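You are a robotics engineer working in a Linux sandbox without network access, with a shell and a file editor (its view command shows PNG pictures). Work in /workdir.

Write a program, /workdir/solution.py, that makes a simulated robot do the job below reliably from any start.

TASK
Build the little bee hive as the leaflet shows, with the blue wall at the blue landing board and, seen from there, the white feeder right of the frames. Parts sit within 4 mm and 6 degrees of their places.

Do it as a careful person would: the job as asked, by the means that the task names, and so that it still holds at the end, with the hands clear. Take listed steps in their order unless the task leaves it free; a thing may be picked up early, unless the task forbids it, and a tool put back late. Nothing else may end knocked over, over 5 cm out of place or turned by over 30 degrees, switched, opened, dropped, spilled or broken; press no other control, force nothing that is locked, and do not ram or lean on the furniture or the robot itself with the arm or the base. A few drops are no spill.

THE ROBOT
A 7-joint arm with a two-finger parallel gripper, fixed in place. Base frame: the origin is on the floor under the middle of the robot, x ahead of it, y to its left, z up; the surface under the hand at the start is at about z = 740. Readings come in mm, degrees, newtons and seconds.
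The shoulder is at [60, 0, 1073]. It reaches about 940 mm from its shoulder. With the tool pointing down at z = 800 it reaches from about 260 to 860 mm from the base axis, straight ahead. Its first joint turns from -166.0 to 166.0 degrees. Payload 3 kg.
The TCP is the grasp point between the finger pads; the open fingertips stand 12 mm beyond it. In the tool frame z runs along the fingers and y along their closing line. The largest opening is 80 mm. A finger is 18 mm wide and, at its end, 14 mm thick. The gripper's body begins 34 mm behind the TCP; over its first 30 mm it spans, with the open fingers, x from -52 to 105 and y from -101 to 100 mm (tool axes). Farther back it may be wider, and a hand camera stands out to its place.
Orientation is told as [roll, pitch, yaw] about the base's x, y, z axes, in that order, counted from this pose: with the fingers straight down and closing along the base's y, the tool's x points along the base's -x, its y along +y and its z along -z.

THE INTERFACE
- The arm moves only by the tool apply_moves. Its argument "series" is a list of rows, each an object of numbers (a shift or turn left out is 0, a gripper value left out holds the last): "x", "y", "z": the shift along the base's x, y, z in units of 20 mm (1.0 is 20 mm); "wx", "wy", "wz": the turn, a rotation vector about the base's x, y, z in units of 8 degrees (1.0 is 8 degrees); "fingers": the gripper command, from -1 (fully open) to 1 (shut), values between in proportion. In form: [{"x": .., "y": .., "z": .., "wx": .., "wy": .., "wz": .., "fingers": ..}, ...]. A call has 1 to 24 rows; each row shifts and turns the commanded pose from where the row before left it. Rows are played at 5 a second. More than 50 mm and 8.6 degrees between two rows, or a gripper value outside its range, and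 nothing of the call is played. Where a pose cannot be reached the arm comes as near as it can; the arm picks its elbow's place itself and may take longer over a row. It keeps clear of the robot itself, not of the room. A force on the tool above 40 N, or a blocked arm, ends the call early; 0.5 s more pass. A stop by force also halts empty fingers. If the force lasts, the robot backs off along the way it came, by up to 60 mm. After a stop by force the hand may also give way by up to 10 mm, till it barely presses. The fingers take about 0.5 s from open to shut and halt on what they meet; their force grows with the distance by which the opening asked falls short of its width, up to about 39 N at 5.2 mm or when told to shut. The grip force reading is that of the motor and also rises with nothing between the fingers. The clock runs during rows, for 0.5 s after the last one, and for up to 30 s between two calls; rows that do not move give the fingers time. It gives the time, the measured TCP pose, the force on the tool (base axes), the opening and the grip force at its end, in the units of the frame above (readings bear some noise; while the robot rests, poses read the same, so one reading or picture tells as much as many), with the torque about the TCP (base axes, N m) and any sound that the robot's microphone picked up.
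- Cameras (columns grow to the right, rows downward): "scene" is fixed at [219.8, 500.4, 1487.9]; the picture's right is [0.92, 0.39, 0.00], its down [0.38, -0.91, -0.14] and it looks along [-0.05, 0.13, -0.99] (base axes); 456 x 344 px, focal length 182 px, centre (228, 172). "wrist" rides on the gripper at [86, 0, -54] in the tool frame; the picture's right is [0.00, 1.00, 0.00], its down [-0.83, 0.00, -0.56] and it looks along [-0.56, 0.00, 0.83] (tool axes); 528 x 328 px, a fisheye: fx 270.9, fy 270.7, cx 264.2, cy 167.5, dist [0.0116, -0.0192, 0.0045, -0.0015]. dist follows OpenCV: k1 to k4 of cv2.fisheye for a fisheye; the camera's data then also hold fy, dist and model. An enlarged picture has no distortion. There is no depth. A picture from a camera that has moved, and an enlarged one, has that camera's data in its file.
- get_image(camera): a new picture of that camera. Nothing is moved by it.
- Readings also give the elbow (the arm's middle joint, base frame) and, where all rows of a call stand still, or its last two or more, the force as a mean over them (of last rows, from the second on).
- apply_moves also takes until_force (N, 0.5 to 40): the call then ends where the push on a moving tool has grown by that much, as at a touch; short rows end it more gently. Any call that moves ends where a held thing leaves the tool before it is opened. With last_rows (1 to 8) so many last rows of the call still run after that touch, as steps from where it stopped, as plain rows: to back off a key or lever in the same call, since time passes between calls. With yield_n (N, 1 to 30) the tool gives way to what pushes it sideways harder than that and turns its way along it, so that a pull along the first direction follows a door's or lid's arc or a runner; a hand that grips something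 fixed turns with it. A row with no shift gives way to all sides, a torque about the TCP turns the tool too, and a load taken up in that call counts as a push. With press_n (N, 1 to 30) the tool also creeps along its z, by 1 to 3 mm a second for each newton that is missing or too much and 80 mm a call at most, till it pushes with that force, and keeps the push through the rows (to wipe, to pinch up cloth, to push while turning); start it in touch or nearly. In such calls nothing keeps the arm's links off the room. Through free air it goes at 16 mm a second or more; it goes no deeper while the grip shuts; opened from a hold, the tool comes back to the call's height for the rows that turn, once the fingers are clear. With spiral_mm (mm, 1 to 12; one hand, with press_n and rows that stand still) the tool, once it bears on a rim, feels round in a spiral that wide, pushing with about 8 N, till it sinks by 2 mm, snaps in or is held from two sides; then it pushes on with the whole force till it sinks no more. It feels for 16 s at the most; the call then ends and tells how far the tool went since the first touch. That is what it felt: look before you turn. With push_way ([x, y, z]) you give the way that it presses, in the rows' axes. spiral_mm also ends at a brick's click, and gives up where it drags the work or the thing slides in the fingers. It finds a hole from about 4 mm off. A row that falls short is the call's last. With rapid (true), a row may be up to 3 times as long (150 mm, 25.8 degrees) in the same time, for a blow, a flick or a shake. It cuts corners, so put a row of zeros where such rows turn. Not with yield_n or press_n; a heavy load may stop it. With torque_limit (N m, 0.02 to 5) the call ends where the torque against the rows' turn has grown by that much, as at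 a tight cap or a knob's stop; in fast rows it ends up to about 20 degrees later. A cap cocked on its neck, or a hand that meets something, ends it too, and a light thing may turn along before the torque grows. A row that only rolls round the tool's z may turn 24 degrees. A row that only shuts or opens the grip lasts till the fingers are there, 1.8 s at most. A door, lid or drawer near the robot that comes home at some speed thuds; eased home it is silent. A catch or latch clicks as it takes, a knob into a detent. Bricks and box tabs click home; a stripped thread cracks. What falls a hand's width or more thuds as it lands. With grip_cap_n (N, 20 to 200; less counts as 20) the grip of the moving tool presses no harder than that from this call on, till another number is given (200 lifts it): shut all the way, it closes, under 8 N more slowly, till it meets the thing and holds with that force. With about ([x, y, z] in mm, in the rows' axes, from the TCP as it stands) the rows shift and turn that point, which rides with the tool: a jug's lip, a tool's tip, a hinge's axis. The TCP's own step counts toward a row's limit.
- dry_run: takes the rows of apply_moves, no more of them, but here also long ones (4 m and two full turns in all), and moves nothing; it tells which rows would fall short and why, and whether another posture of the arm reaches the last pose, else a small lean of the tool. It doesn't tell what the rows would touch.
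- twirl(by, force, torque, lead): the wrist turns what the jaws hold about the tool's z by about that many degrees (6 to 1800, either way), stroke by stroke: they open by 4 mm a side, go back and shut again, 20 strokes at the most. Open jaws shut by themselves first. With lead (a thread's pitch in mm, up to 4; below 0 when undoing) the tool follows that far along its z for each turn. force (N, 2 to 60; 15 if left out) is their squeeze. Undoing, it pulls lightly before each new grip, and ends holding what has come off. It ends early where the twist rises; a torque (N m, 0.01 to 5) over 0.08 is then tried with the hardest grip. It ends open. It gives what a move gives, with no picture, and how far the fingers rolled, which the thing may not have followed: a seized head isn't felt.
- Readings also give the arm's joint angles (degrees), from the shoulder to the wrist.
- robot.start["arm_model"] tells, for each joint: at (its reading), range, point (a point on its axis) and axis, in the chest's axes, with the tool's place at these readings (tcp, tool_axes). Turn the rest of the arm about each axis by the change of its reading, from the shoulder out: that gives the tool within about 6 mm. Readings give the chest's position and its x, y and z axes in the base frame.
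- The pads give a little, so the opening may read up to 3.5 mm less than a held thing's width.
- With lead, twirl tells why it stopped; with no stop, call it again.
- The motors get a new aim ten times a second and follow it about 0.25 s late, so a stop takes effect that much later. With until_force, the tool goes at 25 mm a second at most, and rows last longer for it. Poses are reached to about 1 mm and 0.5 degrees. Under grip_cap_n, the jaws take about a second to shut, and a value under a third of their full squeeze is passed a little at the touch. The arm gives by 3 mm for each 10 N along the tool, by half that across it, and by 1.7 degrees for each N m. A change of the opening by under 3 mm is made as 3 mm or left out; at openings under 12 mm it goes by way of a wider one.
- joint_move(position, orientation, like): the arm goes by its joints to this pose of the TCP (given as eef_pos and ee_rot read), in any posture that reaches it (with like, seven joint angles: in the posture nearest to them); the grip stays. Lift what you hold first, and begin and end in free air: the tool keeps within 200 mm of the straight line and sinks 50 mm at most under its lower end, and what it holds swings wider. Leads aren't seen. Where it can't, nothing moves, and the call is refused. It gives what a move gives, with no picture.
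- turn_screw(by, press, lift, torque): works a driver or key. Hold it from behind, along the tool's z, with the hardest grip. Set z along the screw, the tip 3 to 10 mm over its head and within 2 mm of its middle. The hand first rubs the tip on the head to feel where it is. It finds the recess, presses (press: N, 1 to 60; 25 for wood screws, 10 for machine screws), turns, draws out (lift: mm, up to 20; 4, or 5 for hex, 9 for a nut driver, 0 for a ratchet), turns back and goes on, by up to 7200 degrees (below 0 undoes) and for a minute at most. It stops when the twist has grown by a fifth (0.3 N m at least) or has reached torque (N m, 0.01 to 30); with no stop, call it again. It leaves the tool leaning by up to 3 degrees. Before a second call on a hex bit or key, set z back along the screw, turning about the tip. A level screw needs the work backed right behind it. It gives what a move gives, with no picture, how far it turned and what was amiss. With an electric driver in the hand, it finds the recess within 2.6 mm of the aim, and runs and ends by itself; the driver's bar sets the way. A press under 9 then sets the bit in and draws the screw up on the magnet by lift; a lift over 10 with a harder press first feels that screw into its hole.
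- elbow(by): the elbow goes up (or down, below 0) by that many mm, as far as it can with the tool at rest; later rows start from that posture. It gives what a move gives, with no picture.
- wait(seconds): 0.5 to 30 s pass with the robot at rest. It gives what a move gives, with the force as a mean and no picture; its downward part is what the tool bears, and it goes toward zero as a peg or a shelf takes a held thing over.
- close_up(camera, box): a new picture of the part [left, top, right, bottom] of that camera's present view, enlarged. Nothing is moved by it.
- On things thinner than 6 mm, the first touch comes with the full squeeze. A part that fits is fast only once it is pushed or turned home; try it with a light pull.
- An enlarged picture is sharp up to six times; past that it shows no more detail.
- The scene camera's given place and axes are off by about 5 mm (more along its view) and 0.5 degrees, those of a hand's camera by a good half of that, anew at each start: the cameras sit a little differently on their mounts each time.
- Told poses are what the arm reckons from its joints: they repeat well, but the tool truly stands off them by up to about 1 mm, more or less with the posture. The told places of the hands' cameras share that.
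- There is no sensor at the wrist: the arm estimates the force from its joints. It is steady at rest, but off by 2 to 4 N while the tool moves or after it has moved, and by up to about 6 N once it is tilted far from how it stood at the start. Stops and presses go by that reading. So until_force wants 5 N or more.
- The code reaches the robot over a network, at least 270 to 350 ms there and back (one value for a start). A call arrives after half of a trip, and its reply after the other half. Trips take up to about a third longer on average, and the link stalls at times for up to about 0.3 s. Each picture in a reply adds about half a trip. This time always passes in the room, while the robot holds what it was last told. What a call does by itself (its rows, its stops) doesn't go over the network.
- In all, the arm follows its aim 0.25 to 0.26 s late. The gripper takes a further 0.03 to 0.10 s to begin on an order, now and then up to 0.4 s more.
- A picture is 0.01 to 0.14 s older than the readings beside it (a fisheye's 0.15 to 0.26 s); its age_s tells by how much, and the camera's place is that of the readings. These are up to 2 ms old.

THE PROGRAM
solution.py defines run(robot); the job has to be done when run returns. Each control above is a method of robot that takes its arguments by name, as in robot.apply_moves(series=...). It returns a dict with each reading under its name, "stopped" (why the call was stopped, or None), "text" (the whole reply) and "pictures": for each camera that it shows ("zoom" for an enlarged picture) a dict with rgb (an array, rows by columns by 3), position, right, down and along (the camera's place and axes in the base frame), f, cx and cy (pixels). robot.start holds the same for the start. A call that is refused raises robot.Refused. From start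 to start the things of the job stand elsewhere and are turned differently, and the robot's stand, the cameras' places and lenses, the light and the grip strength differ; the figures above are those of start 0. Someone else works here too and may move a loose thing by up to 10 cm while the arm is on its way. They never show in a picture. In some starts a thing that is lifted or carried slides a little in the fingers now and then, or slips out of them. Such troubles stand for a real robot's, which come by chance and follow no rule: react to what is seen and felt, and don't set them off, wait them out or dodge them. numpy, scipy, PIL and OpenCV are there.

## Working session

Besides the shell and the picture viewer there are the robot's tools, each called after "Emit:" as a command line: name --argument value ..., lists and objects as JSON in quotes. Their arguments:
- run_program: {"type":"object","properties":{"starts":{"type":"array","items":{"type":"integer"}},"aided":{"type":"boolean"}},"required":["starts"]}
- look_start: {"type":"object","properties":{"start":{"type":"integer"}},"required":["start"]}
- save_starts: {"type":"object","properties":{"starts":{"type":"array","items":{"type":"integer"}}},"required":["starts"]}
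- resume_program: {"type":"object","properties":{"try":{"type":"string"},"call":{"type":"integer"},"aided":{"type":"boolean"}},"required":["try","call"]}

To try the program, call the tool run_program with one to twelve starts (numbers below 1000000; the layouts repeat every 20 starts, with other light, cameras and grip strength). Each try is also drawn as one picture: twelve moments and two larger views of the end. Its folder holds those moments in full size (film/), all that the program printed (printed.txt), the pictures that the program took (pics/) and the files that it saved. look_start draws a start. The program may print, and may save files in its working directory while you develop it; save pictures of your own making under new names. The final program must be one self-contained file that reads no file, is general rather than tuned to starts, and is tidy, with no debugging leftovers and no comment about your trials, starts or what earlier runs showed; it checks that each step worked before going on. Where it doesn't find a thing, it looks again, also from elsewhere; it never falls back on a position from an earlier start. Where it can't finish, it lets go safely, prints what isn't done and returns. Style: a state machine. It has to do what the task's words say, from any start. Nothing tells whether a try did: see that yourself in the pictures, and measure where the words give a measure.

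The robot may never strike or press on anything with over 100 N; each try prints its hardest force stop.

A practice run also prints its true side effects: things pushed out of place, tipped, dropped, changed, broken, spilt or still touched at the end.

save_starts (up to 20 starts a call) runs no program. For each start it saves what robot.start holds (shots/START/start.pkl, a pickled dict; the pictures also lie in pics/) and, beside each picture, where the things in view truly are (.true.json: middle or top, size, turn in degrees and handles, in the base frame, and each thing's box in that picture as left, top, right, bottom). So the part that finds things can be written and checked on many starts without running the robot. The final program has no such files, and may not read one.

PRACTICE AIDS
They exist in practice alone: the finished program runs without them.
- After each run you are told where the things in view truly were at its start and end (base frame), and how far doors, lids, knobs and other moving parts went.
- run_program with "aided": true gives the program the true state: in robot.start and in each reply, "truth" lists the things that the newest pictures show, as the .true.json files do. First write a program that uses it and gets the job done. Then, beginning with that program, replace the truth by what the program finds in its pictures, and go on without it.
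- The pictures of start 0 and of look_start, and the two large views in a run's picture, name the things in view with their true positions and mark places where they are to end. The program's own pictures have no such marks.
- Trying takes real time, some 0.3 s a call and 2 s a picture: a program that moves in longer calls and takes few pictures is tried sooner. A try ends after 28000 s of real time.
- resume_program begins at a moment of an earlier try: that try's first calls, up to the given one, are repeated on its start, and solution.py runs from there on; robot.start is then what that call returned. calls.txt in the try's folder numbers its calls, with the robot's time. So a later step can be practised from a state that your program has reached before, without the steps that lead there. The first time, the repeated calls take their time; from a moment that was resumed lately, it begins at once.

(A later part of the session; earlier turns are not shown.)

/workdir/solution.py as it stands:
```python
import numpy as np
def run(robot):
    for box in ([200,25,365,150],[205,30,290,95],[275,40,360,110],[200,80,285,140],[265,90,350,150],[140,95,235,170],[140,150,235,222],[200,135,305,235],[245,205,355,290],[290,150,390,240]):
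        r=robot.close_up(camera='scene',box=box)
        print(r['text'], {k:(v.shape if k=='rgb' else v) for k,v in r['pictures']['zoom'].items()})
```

```bash
cd /workdir; ls -R runs/003_start0; cat runs/003_start0/calls.txt; cat > mont.py <<'E'
import sys, cv2, numpy as np
def mont(files,out,cols=3,scale=1.0):
    ims=[cv2.imread(f) if isinstance(f,str) else f for f in files]
    ims=[cv2.resize(i,None,fx=scale,fy=scale,interpolation=cv2.INTER_CUBIC) for i in ims]
    h=max(i.shape[0] for i in ims); w=max(i.shape[1] for i in ims)
    rows=(len(ims)+cols-1)//cols
    M=np.zeros((rows*h,cols*w,3),np.uint8)
    for k,i in enumerate(ims):
        M[k//cols*h:k//cols*h+i.shape[0],k%cols*w:k%cols*w+i.shape[1]]=i
    cv2.imwrite(out,M)
if __name__=='__main__':
    mont(sys.argv[4:],sys.argv[1],int(sys.argv[2]),float(sys.argv[3]))
E
python3 mont.py pics/m.png 2 2 $(ls runs/003_start0/pics/*zoom*.png | sed -n 2,5p);  python3 mont.py pics/m2.png 3 1.4 $(ls runs/003_start0/pics/*zoom*.png | sed -n '1p;6,10p')
```

```text
runs/003_start0:
calls.txt
film
film.png
pics
printed.txt
solution.py

runs/003_start0/film:
00_0s.png
01_0s.png
02_0s.png
03_0s.png
04_0s.png
05_0s.png
06_5s.png
07_5s.png
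08_5s.png
09_5s.png
10_5s.png
11_5s.png

runs/003_start0/pics:
000_scene.json
000_scene.png
000_wrist.json
000_wrist.png
001_zoom.json
001_zoom.png
002_zoom.json
002_zoom.png
003_zoom.json
003_zoom.png
004_zoom.json
004_zoom.png
005_zoom.json
005_zoom.png
006_zoom.json
006_zoom.png
007_zoom.json
007_zoom.png
008_zoom.json
008_zoom.png
009_zoom.json
009_zoom.png
010_zoom.json
010_zoom.png
1 0.2 s close_up
2 0.8 s close_up
3 1.2 s close_up
4 1.7 s close_up
5 2.2 s close_up
6 2.7 s close_up
7 3.2 s close_up
8 3.7 s close_up
9 4.2 s close_up
10 4.8 s close_up
```

View /workdir/pics/m.png

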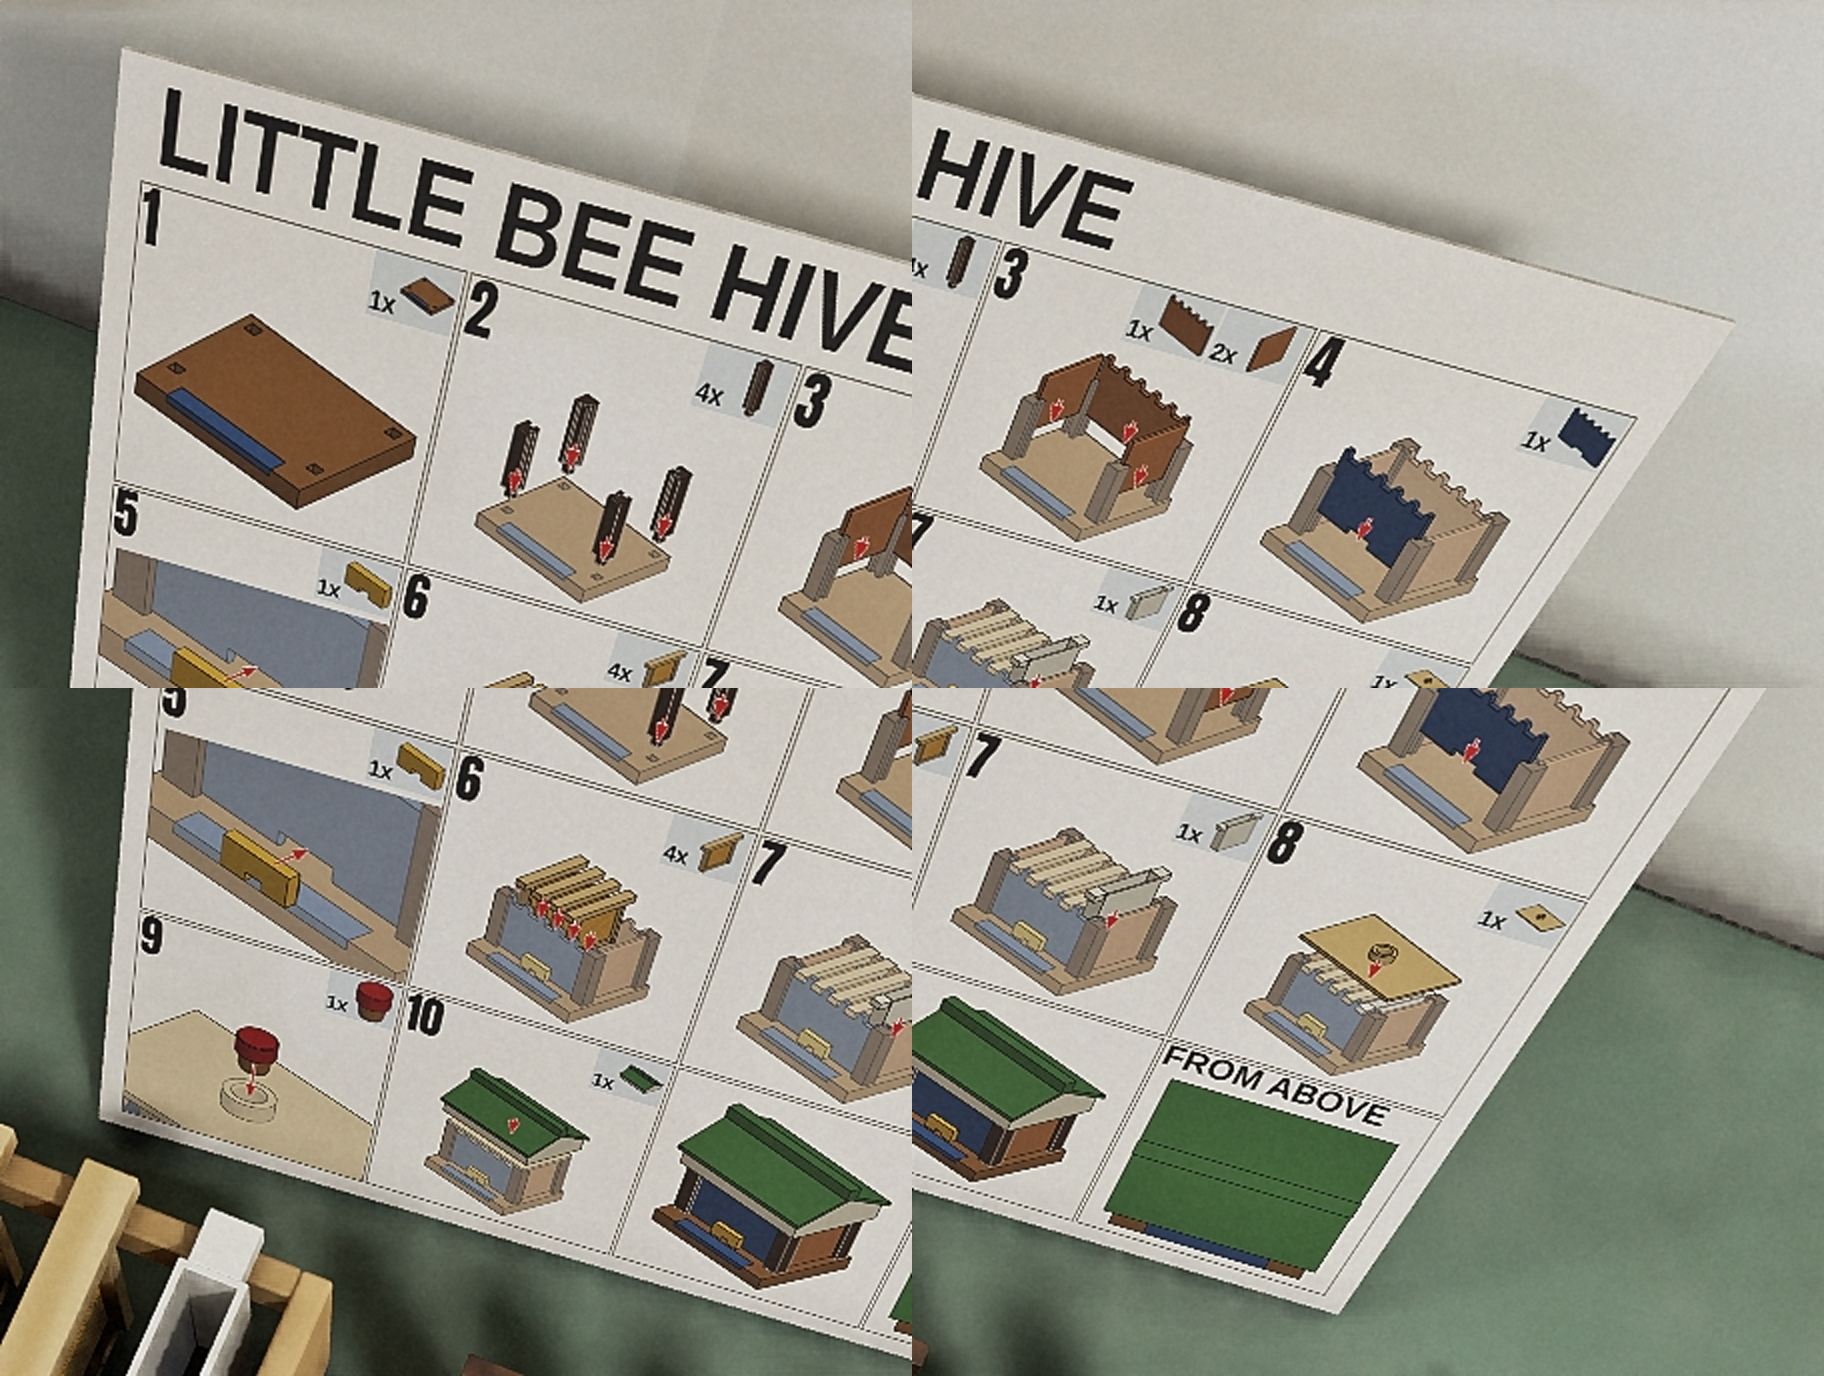

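View /workdir/pics/m2.png

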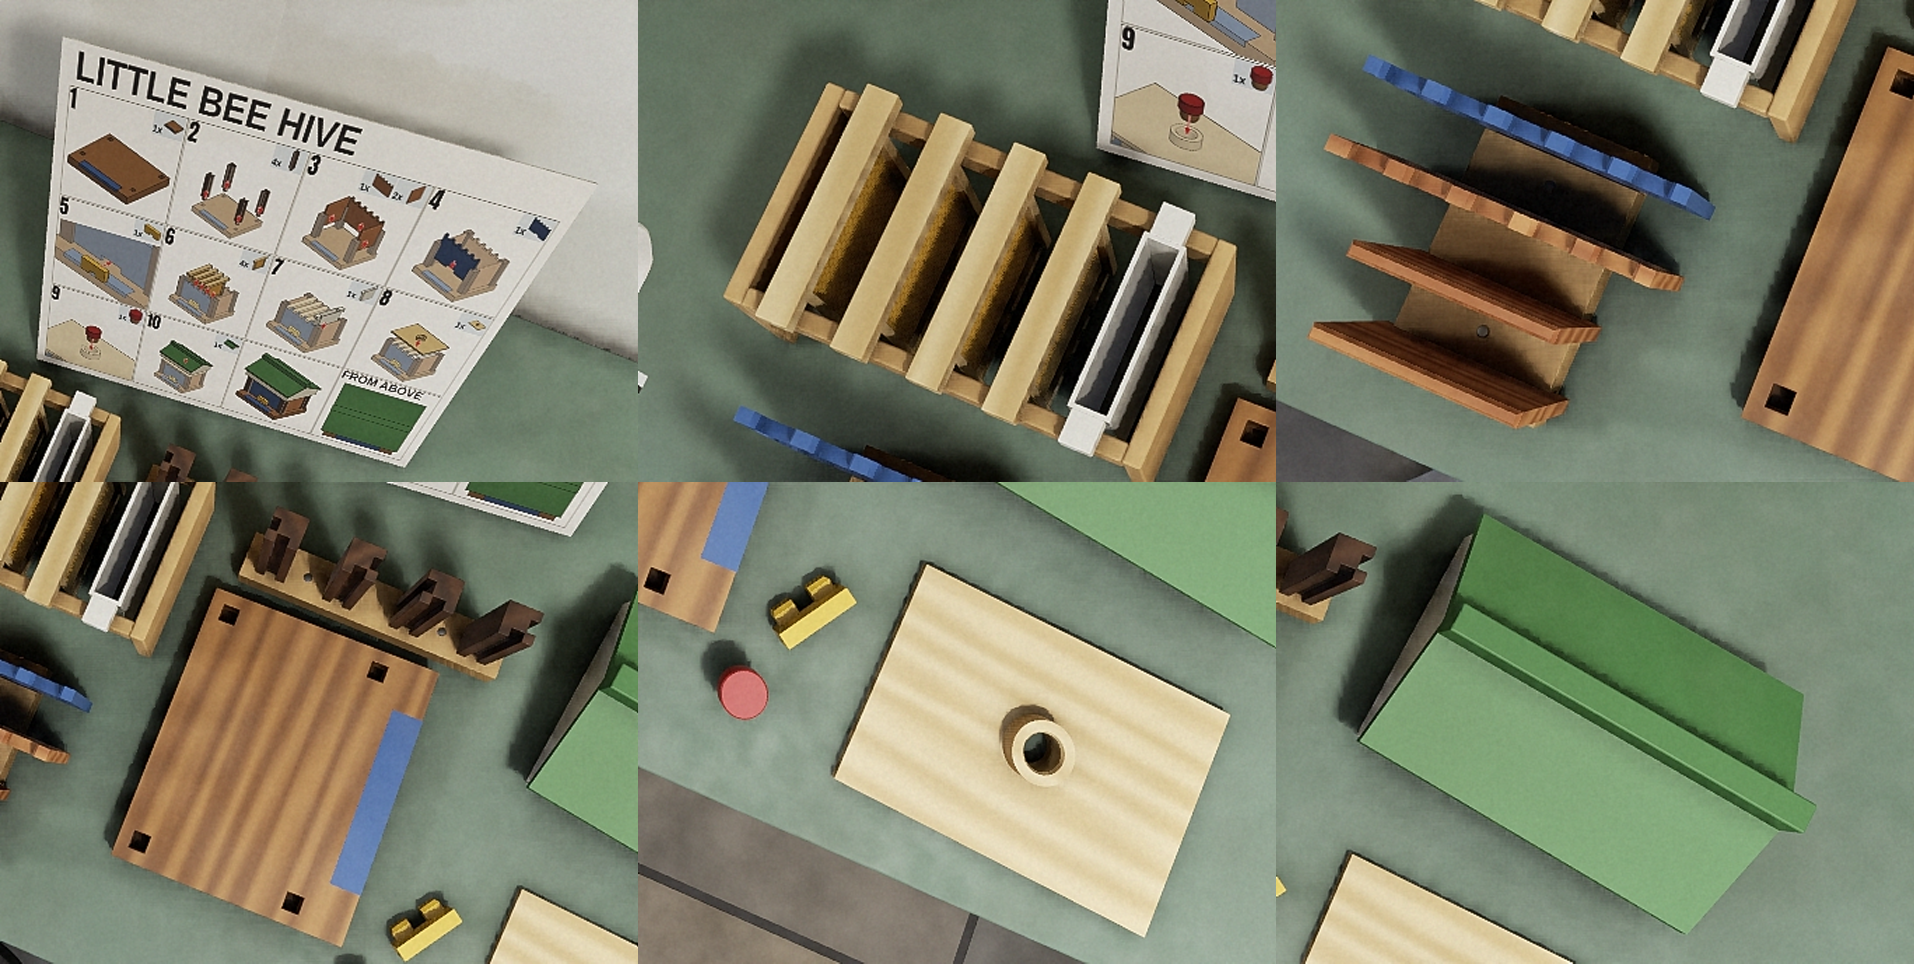

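View /workdir/pics/scenes1.png

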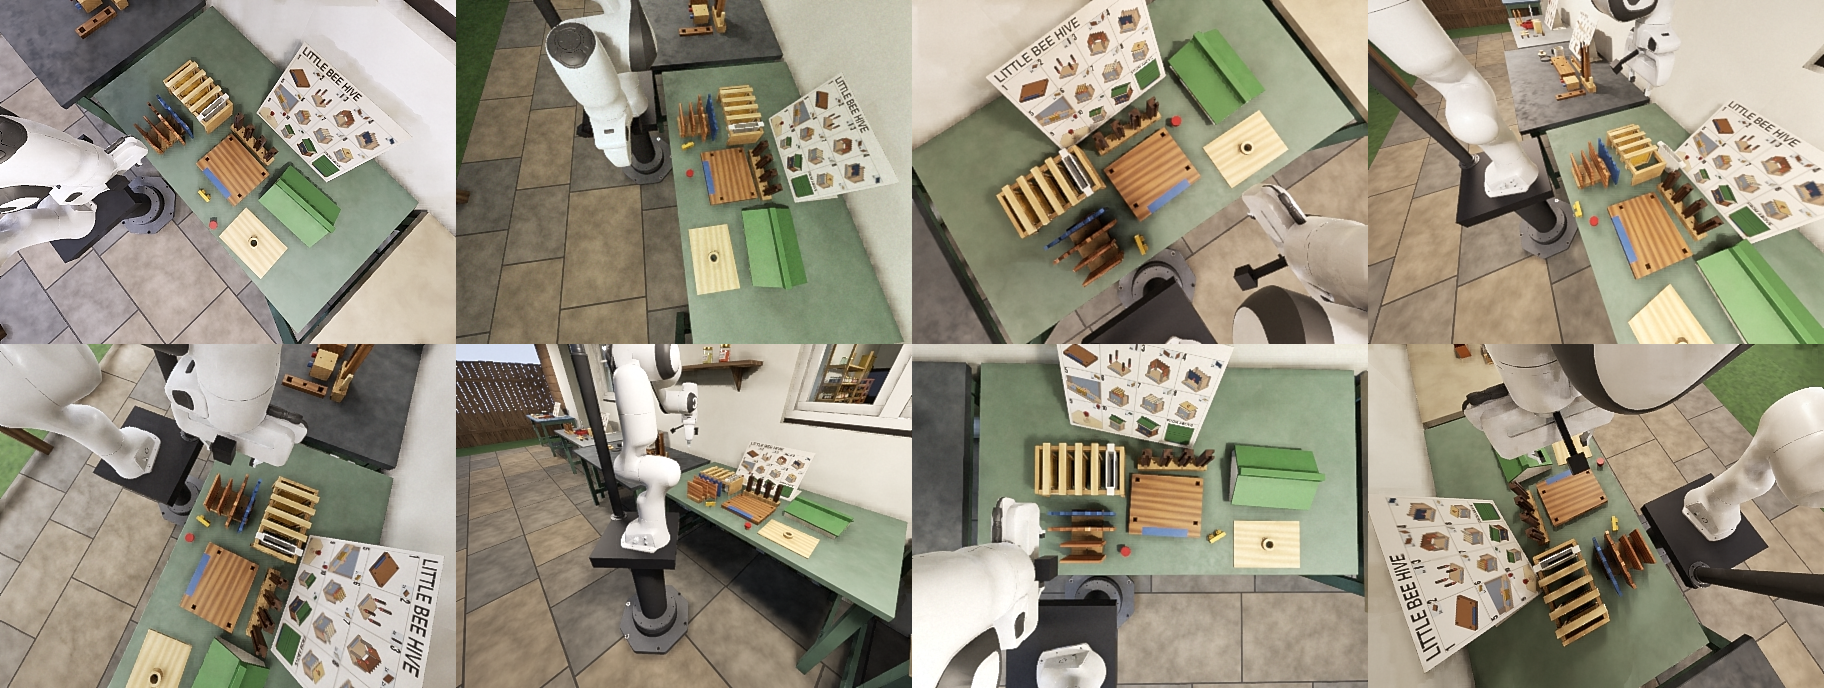

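View /workdir/pics/wrists0.png

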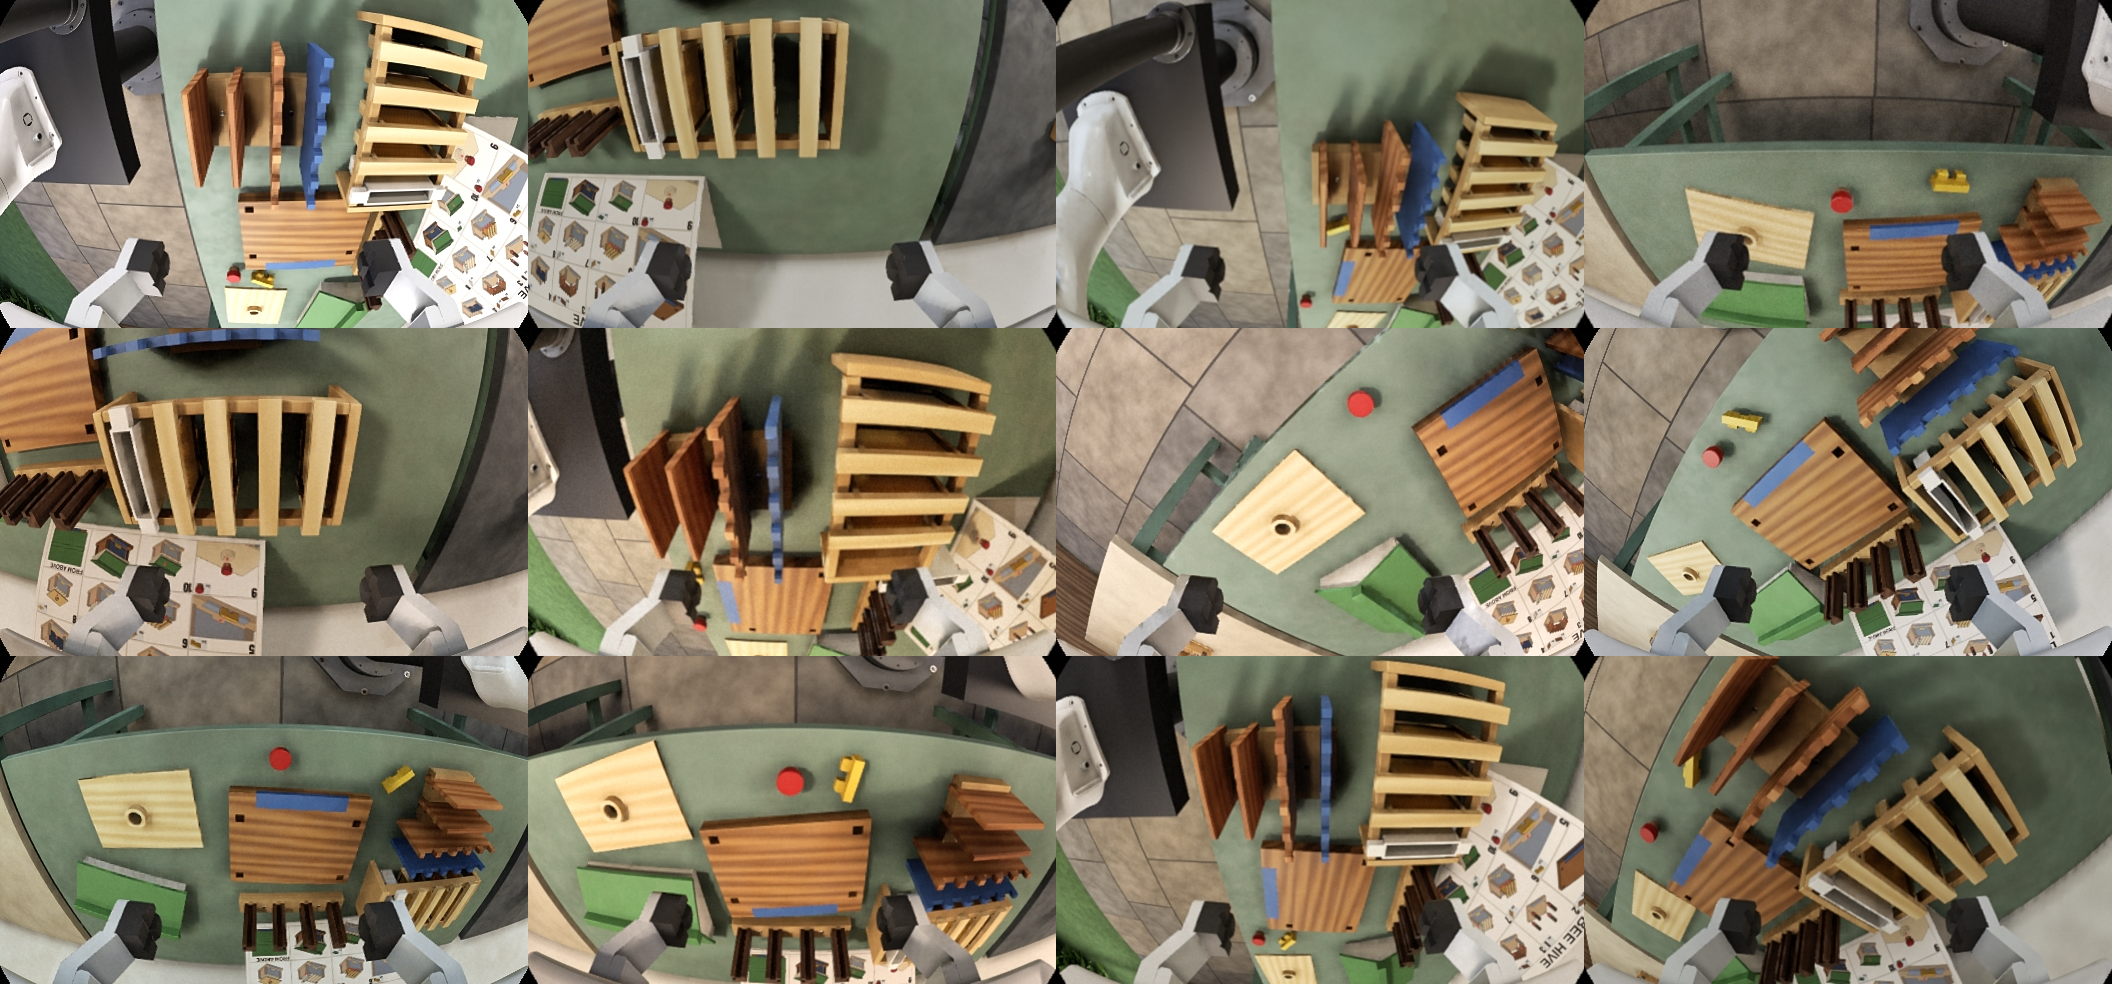

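View /workdir/runs/003_start0/film.png

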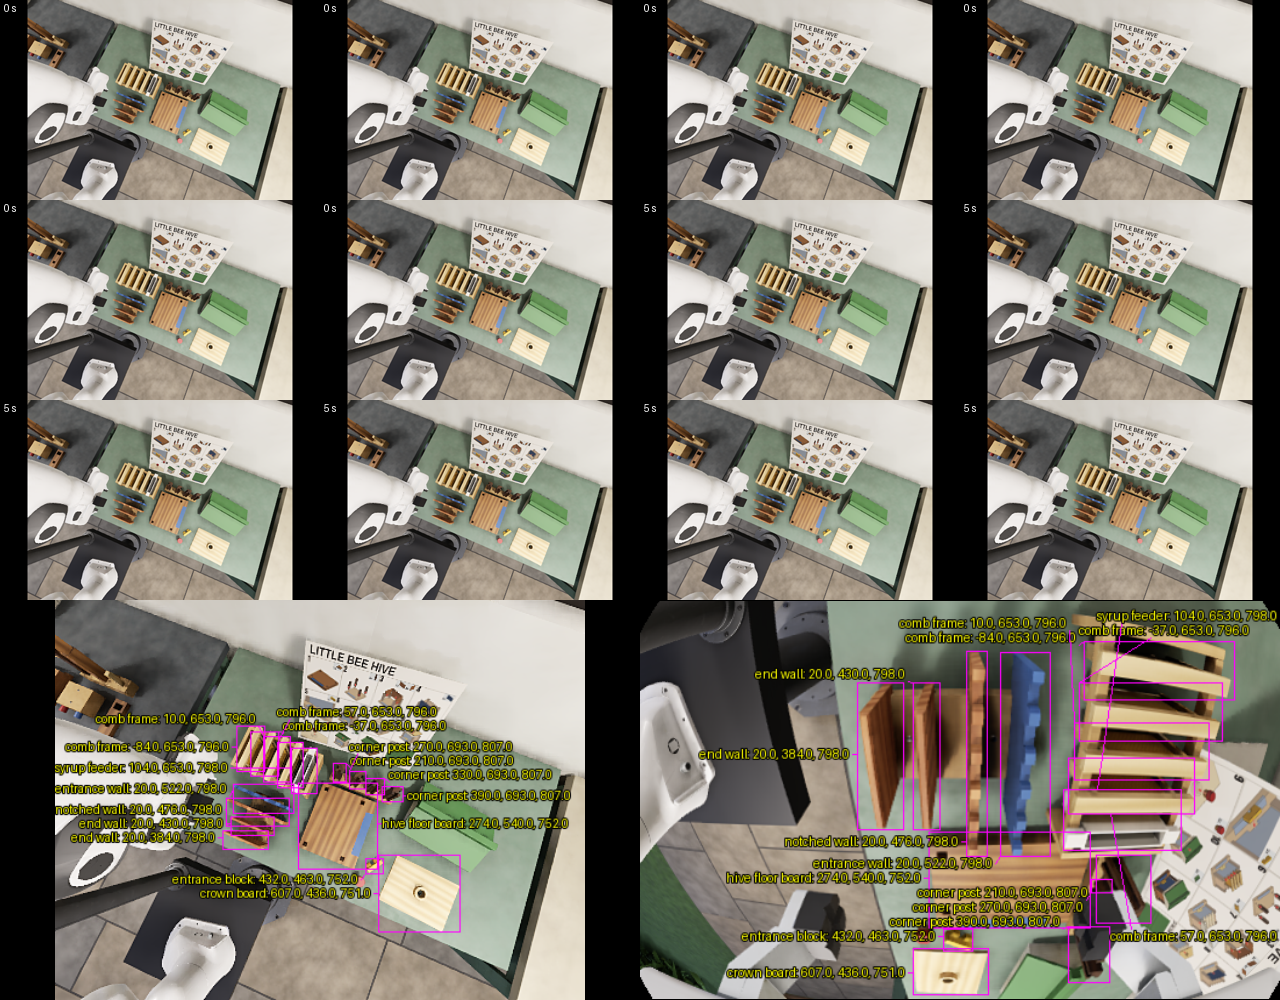

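```bash
cd /workdir; cat > dev.py <<'E'
import numpy as np, cv2, time, pickle
from scipy.spatial.transform import Rotation as Rot
R0=np.diag([-1.,1,-1])
def rpy2R(rpy): return Rot.from_euler('xyz',rpy,degrees=True).as_matrix()@R0
def R2rpy(R): return Rot.from_matrix(R@R0).as_euler('xyz',degrees=True)
def ori(yaw,pitch=0,roll=0): return rpy2R([roll,pitch,yaw])
CAM_P=np.array([86.,0,-54]); CAM_A=np.array([-0.5629,0,0.8265])
class Arm:
    def __init__(s,robot):
        s.r=robot; s.last=robot.start; s.f=-1; s.log=[]
    @property
    def p(s): return np.array(s.last['eef_pos'],float)
    @property
    def R(s): return rpy2R(s.last['ee_rot'])
    def play(s,rows,**k):
        t=time.time()
        s.last=s.r.apply_moves(series=rows,**k)
        return s.last
    def rows(s,p,R,step=40,rstep=8,rv=None):
        d=np.array(p,float)-s.p
        w=Rot.from_matrix(R@s.R.T).as_rotvec(degrees=True) if rv is None else np.array(rv,float)
        n=max(1,int(np.ceil(max(np.linalg.norm(d)/step,np.linalg.norm(w)/rstep))))
        return [dict(x=d[0]/n/20,y=d[1]/n/20,z=d[2]/n/20,wx=w[0]/n/8,wy=w[1]/n/8,wz=w[2]/n/8) for i in range(n)]
    def go(s,p,R=None,step=40,rstep=8,rest=0,**k):
        R=s.R if R is None else R
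        rows=s.rows(p,R,step,rstep)+[dict(x=0)]*rest
        for i in range(0,len(rows),24):
            s.play(rows[i:i+24],**k)
            if s.last['stopped']: print('STOP',s.last['text']); break
        return s.last
    def grip(s,gap,**k):
        return s.play([dict(fingers=float(np.clip(1-gap/40,-1,1)))],**k)
    def view(s,target,dist,yaw,pitch=0,**k):
        R=ori(yaw,pitch)
        p=np.array(target,float)-R@CAM_A*dist-R@CAM_P
        return p,R
    def shot(s,name,box=None,cam='wrist'):
        r=s.r.get_image(camera=cam) if box is None else s.r.close_up(camera=cam,box=box)
        pic=dict(list(r['pictures'].values())[0]); pic['name']=name; pic['eef_pos']=s.last['eef_pos']; pic['ee_rot']=s.last['ee_rot']; pic['q']=s.last['joint angles']; pic['gap']=s.last['finger_gap']
        s.log.append(pic); return pic
    def save(s,name='log.pkl'): pickle.dump(s.log,open(name,'wb'))
def zbox(k,c=(264,164)): return [c[0]-264/k,c[1]-164/k,c[0]+264/k,c[1]+164/k]
E
cat > e1.py <<'E'
def run(robot):
    a=Arm(robot)
    t=time.time()
    r=a.go(a.p+[0,-100,50]); print(time.time()-t, r['text'], r.keys(), r.get('pictures',{}).keys())
    r=a.play([dict(x=0)]); print(r['text'])
    r=a.play([dict(x=0.05)]); print(r['text'])
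    r=robot.get_image(camera='wrist'); print(r['text'],r.keys())
    r=robot.close_up(camera='wrist',box=[200,100,300,200]); print(r['text'],r.keys(),{k:(v.shape if k=='rgb' else v) for k,v in r['pictures']['zoom'].items()})
    r=robot.close_up(camera='wrist',box=[0,0,528,328]); print(r['text'],r.keys(),{k:(v.shape if k=='rgb' else v) for k,v in r['pictures']['zoom'].items()})
    r=robot.close_up(camera='wrist',box=[50,200,210,328]); print(r['text'],r.keys(),{k:(v.shape if k=='rgb' else v) for k,v in r['pictures']['zoom'].items()})
    r=robot.dry_run(series=[dict(x=30)]); print(r)
    r=robot.dry_run(series=[dict(wz=10),dict(wz=10),dict(wz=10)]); print(r)
    def look(name,tg,dist,yaw,pitch,zs):
        p,R=a.view(tg,dist,yaw,pitch)
        a.go([a.p[0],a.p[1],max(a.p[2],p[2],1000)]); a.go([p[0],p[1],a.p[2]],R); a.go(p,R,rest=2)
        print(name,np.round(a.p-p,2),a.last['ee_rot'],a.last['joint angles'],a.last['ft_force'])
        for k in zs: a.shot(name,None if k==1 else zbox(k))
    look('floor_top',[415,-302,764],330,0,34,[1,1.5])
    look('floor_obl',[415,-302,764],330,-90,0,[1,2])
    look('post1_top',[593,-210,869],200,0,30,[1,6])
    look('post2_top',[593,-270,869],200,0,30,[6])
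    look('post3_top',[593,-330,869],200,0,30,[6])
    look('post4_top',[593,-390,869],200,0,30,[6])
    look('post_side',[593,-300,800],300,0,-15,[1,2])
    look('walls_top',[353,-20,851],250,0,34,[1,1.8])
    look('walls_side',[400,-20,800],350,180,-10,[1,2])
    look('frames_top',[553,-10,841],260,0,34,[1,1.4])
    look('frames_side',[553,-10,800],330,0,0,[1,1.8])
    look('frames_side2',[553,-100,800],330,90,0,[1,1.8])
    look('block_top',[268,-378,752],200,-41,34,[1,4])
    look('block_s1',[268,-378,752],200,-41,0,[4])
    look('block_s2',[268,-378,752],200,-131,0,[4])
    look('block_s3',[268,-378,752],200,49,0,[4])
    look('block_s4',[268,-378,752],200,139,0,[4])
    look('crown_top',[368,-623,751],300,0,34,[1,1.6,6])
    look('crown_side',[368,-623,751],250,-60,-10,[1,5])
    look('roof_top',[560,-600,790],350,-45,34,[1])
    look('roof_side',[560,-600,790],350,0,-10,[1,1.6])
    look('roof_end',[560,-500,790],330,-90,-10,[1,2])
    a.save()
E
cat dev.py e1.py > solution.py
```

```text
(no output)
```

Emit:
run_program --starts '[1]' --aided true

```text
start 1: the program ran to its end; ended at 153 s after 112 calls; force stops 0; side effects: none; picture: runs/004_start1/film.png
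truly, at the start (base frame, mm): hive floor board middle [415.0, -302.0, 752.0], turned -88.0 degrees; corner post middle [593.0, -210.0, 807.0], turned -90.0 degrees; corner post middle [593.0, -270.0, 807.0], turned 0.0 degrees; corner post middle [593.0, -330.0, 807.0], turned -90.0 degrees; corner post middle [593.0, -390.0, 807.0], turned 0.0 degrees; end wall middle [284.0, -20.0, 798.0], turned -90.0 degrees; end wall middle [330.0, -20.0, 798.0], turned -90.0 degrees; notched wall middle [376.0, -20.0, 798.0], turned -90.0 degrees; entrance wall middle [422.0, -20.0, 798.0], turned -90.0 degrees; comb frame middle [553.0, 84.0, 796.0], turned -90.0 degrees; comb frame middle [553.0, 37.0, 796.0], turned -90.0 degrees; comb frame middle [553.0, -10.0, 796.0], turned -90.0 degrees; comb frame middle [553.0, -57.0, 796.0], turned -90.0 degrees; syrup feeder middle [553.0, -104.0, 798.0], turned -90.0 degrees; entrance block middle [268.0, -378.0, 752.0], turned -131.0 degrees; crown board middle [368.0, -623.0, 751.0], turned -87.0 degrees
truly, at the end (base frame, mm): hive floor board middle [415.0, -302.0, 752.0], turned -88.0 degrees; corner post middle [593.0, -210.0, 807.0], turned -90.0 degrees; corner post middle [593.0, -270.0, 807.0], turned 0.0 degrees; corner post middle [593.0, -330.0, 807.0], turned -90.0 degrees; corner post middle [593.0, -390.0, 807.0], turned 0.0 degrees; end wall middle [284.0, -20.0, 798.0], turned -90.0 degrees; end wall middle [330.0, -20.0, 798.0], turned -90.0 degrees; notched wall middle [376.0, -20.0, 798.0], turned -90.0 degrees; entrance wall middle [422.0, -20.0, 798.0], turned -90.0 degrees; comb frame middle [553.0, 84.0, 796.0], turned -90.0 degrees; comb frame middle [553.0, 37.0, 796.0], turned -90.0 degrees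; comb frame middle [553.0, -10.0, 796.0], turned -90.0 degrees; comb frame middle [553.0, -57.0, 796.0], turned -90.0 degrees; syrup feeder middle [553.0, -104.0, 798.0], turned -90.0 degrees; entrance block middle [268.0, -378.0, 752.0], turned -131.0 degrees; crown board middle [368.0, -623.0, 751.0], turned -87.0 degrees
: {}}
floor_top [ 0.88  0.2  -0.33] [-0.2, 34.2, -0.1] [-12.4, 14.0, -19.5, 110.7, -13.1, 85.6, -28.1] [-1.1, 0.4, -0.2]
floor_obl [ 0.5   0.44 -0.04] [-0.4, -0.1, -89.8] [-15.0, -17.0, -14.7, 150.7, -6.3, 46.2, 65.0] [-0.2, 0.0, 0.9]
post1_top [ 0.07  0.4  -0.28] [-0.3, 30.0, -0.5] [-10.1, 33.6, -9.4, 82.5, -4.4, 92.7, -18.0] [0.3, -0.7, 0.6]
post2_top [-0.13  0.2  -0.38] [0.0, 30.2, 0.1] [-14.1, 38.2, -10.8, 75.3, -5.4, 94.8, -23.5] [-0.3, 0.0, -0.1]
post3_top [-0.33 -0.7  -0.38] [0.0, 29.6, 0.0] [-18.5, 43.7, -11.9, 66.3, -5.8, 96.8, -28.5] [-0.6, -0.7, -1.8]
post4_top [-0.83 -0.3  -0.68] [0.0, 30.2, 0.1] [-23.6, 53.7, -12.8, 49.4, -6.1, 103.1, -33.7] [-0.7, -0.2, -1.1]
post_side [-0.66 -0.3   0.01] [-0.1, -15.0, 0.3] [-24.2, -3.1, -13.6, 143.0, 17.3, 29.2, -52.3] [-1.0, 1.5, 0.4]
walls_top [ 0.22 -0.3  -0.13] [0.4, 34.2, 0.5] [-13.4, -10.7, 10.5, 138.4, 0.0, 86.4, -4.0] [-0.4, -0.5, -0.7]
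walls_side [-0.58  0.    0.48] [-0.1, -10.1, 179.8] [-4.8, -0.4, 2.5, 126.2, -0.2, 64.4, -181.9] [-0.6, 0.2, 0.9]
frames_top [ 0.37 -0.1   0.27] [0.2, 34.4, 0.5] [4.5, 23.0, -6.3, 94.5, 1.2, 97.0, -2.7] [-1.3, 0.6, 0.6]
frames_side [-0.24 -0.4   0.16] [-0.1, 0.1, -0.1] [4.4, -23.3, -5.9, 151.0, -3.1, 52.4, 1.1] [-1.5, 0.6, 0.5]
frames_side2 [ 0.3   0.06 -0.74] [0.0, 0.3, 90.1] [6.0, 0.8, -28.1, 125.9, 0.2, 53.3, -112.2] [-0.6, 0.4, -0.5]
block_top [-1.34 -0.12 -0.54] [-0.2, 33.9, -41.1] [-17.6, 30.6, -40.5, 117.8, 9.4, 71.5, -24.3] [-1.1, -1.0, 0.8]
block_s1 [-0.14 -0.44  0.4 ] [0.5, 0.2, -41.0] [-2.3, 1.8, -59.5, 154.8, 4.7, 24.7, -25.1] [-2.2, -1.4, 0.8]
block_s2 [-0.64 -0.16  0.6 ] [0.0, 0.1, -130.9] [-24.8, 3.4, -32.3, 152.2, 4.5, 25.0, 69.7] [0.0, -0.1, 0.2]
block_s3 [-0.26 -0.44  0.2 ] [-0.1, -0.1, 48.8] [38.7, -20.8, -108.6, 146.6, -38.6, 32.5, -86.0] [0.1, -0.8, -0.4]
block_s4 [0.04 0.54 0.4 ] [0.1, 0.1, 138.9] [37.0, -42.1, -101.9, 141.0, -61.5, 48.3, -157.1] [-1.0, -0.4, 0.8]
crown_top [ 0.05  0.4  -0.93] [0.1, 34.4, 0.6] [108.6, -59.6, -140.9, 51.4, -56.5, 104.0, -42.1] [0.2, -0.3, -0.7]
crown_side [ 0.3   0.87 -0.8 ] [0.0, -10.2, -60.0] [69.6, -31.6, -133.4, 118.9, -39.2, 33.8, 21.8] [-1.5, 0.1, -0.7]
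roof_top [-1.1415e+02  3.3550e+01  7.0000e-02] [-1.7, 14.8, -52.1] [116.1, -61.6, -145.4, 27.3, -31.1, 110.0, 3.0] [-2.0, 0.0, -0.2]
roof_side [ 0.28  0.   -0.52] [0.0, -10.1, 0.2] [69.1, -47.2, -114.8, 91.2, -37.9, 63.4, -40.2] [-1.3, 0.7, -0.6]
roof_end [ 0.1   0.07 -0.4 ] [0.1, -9.7, -89.9] [97.1, -22.9, -127.4, 112.4, -33.6, 52.3, 77.1] [-0.4, -0.6, 0.4]
```

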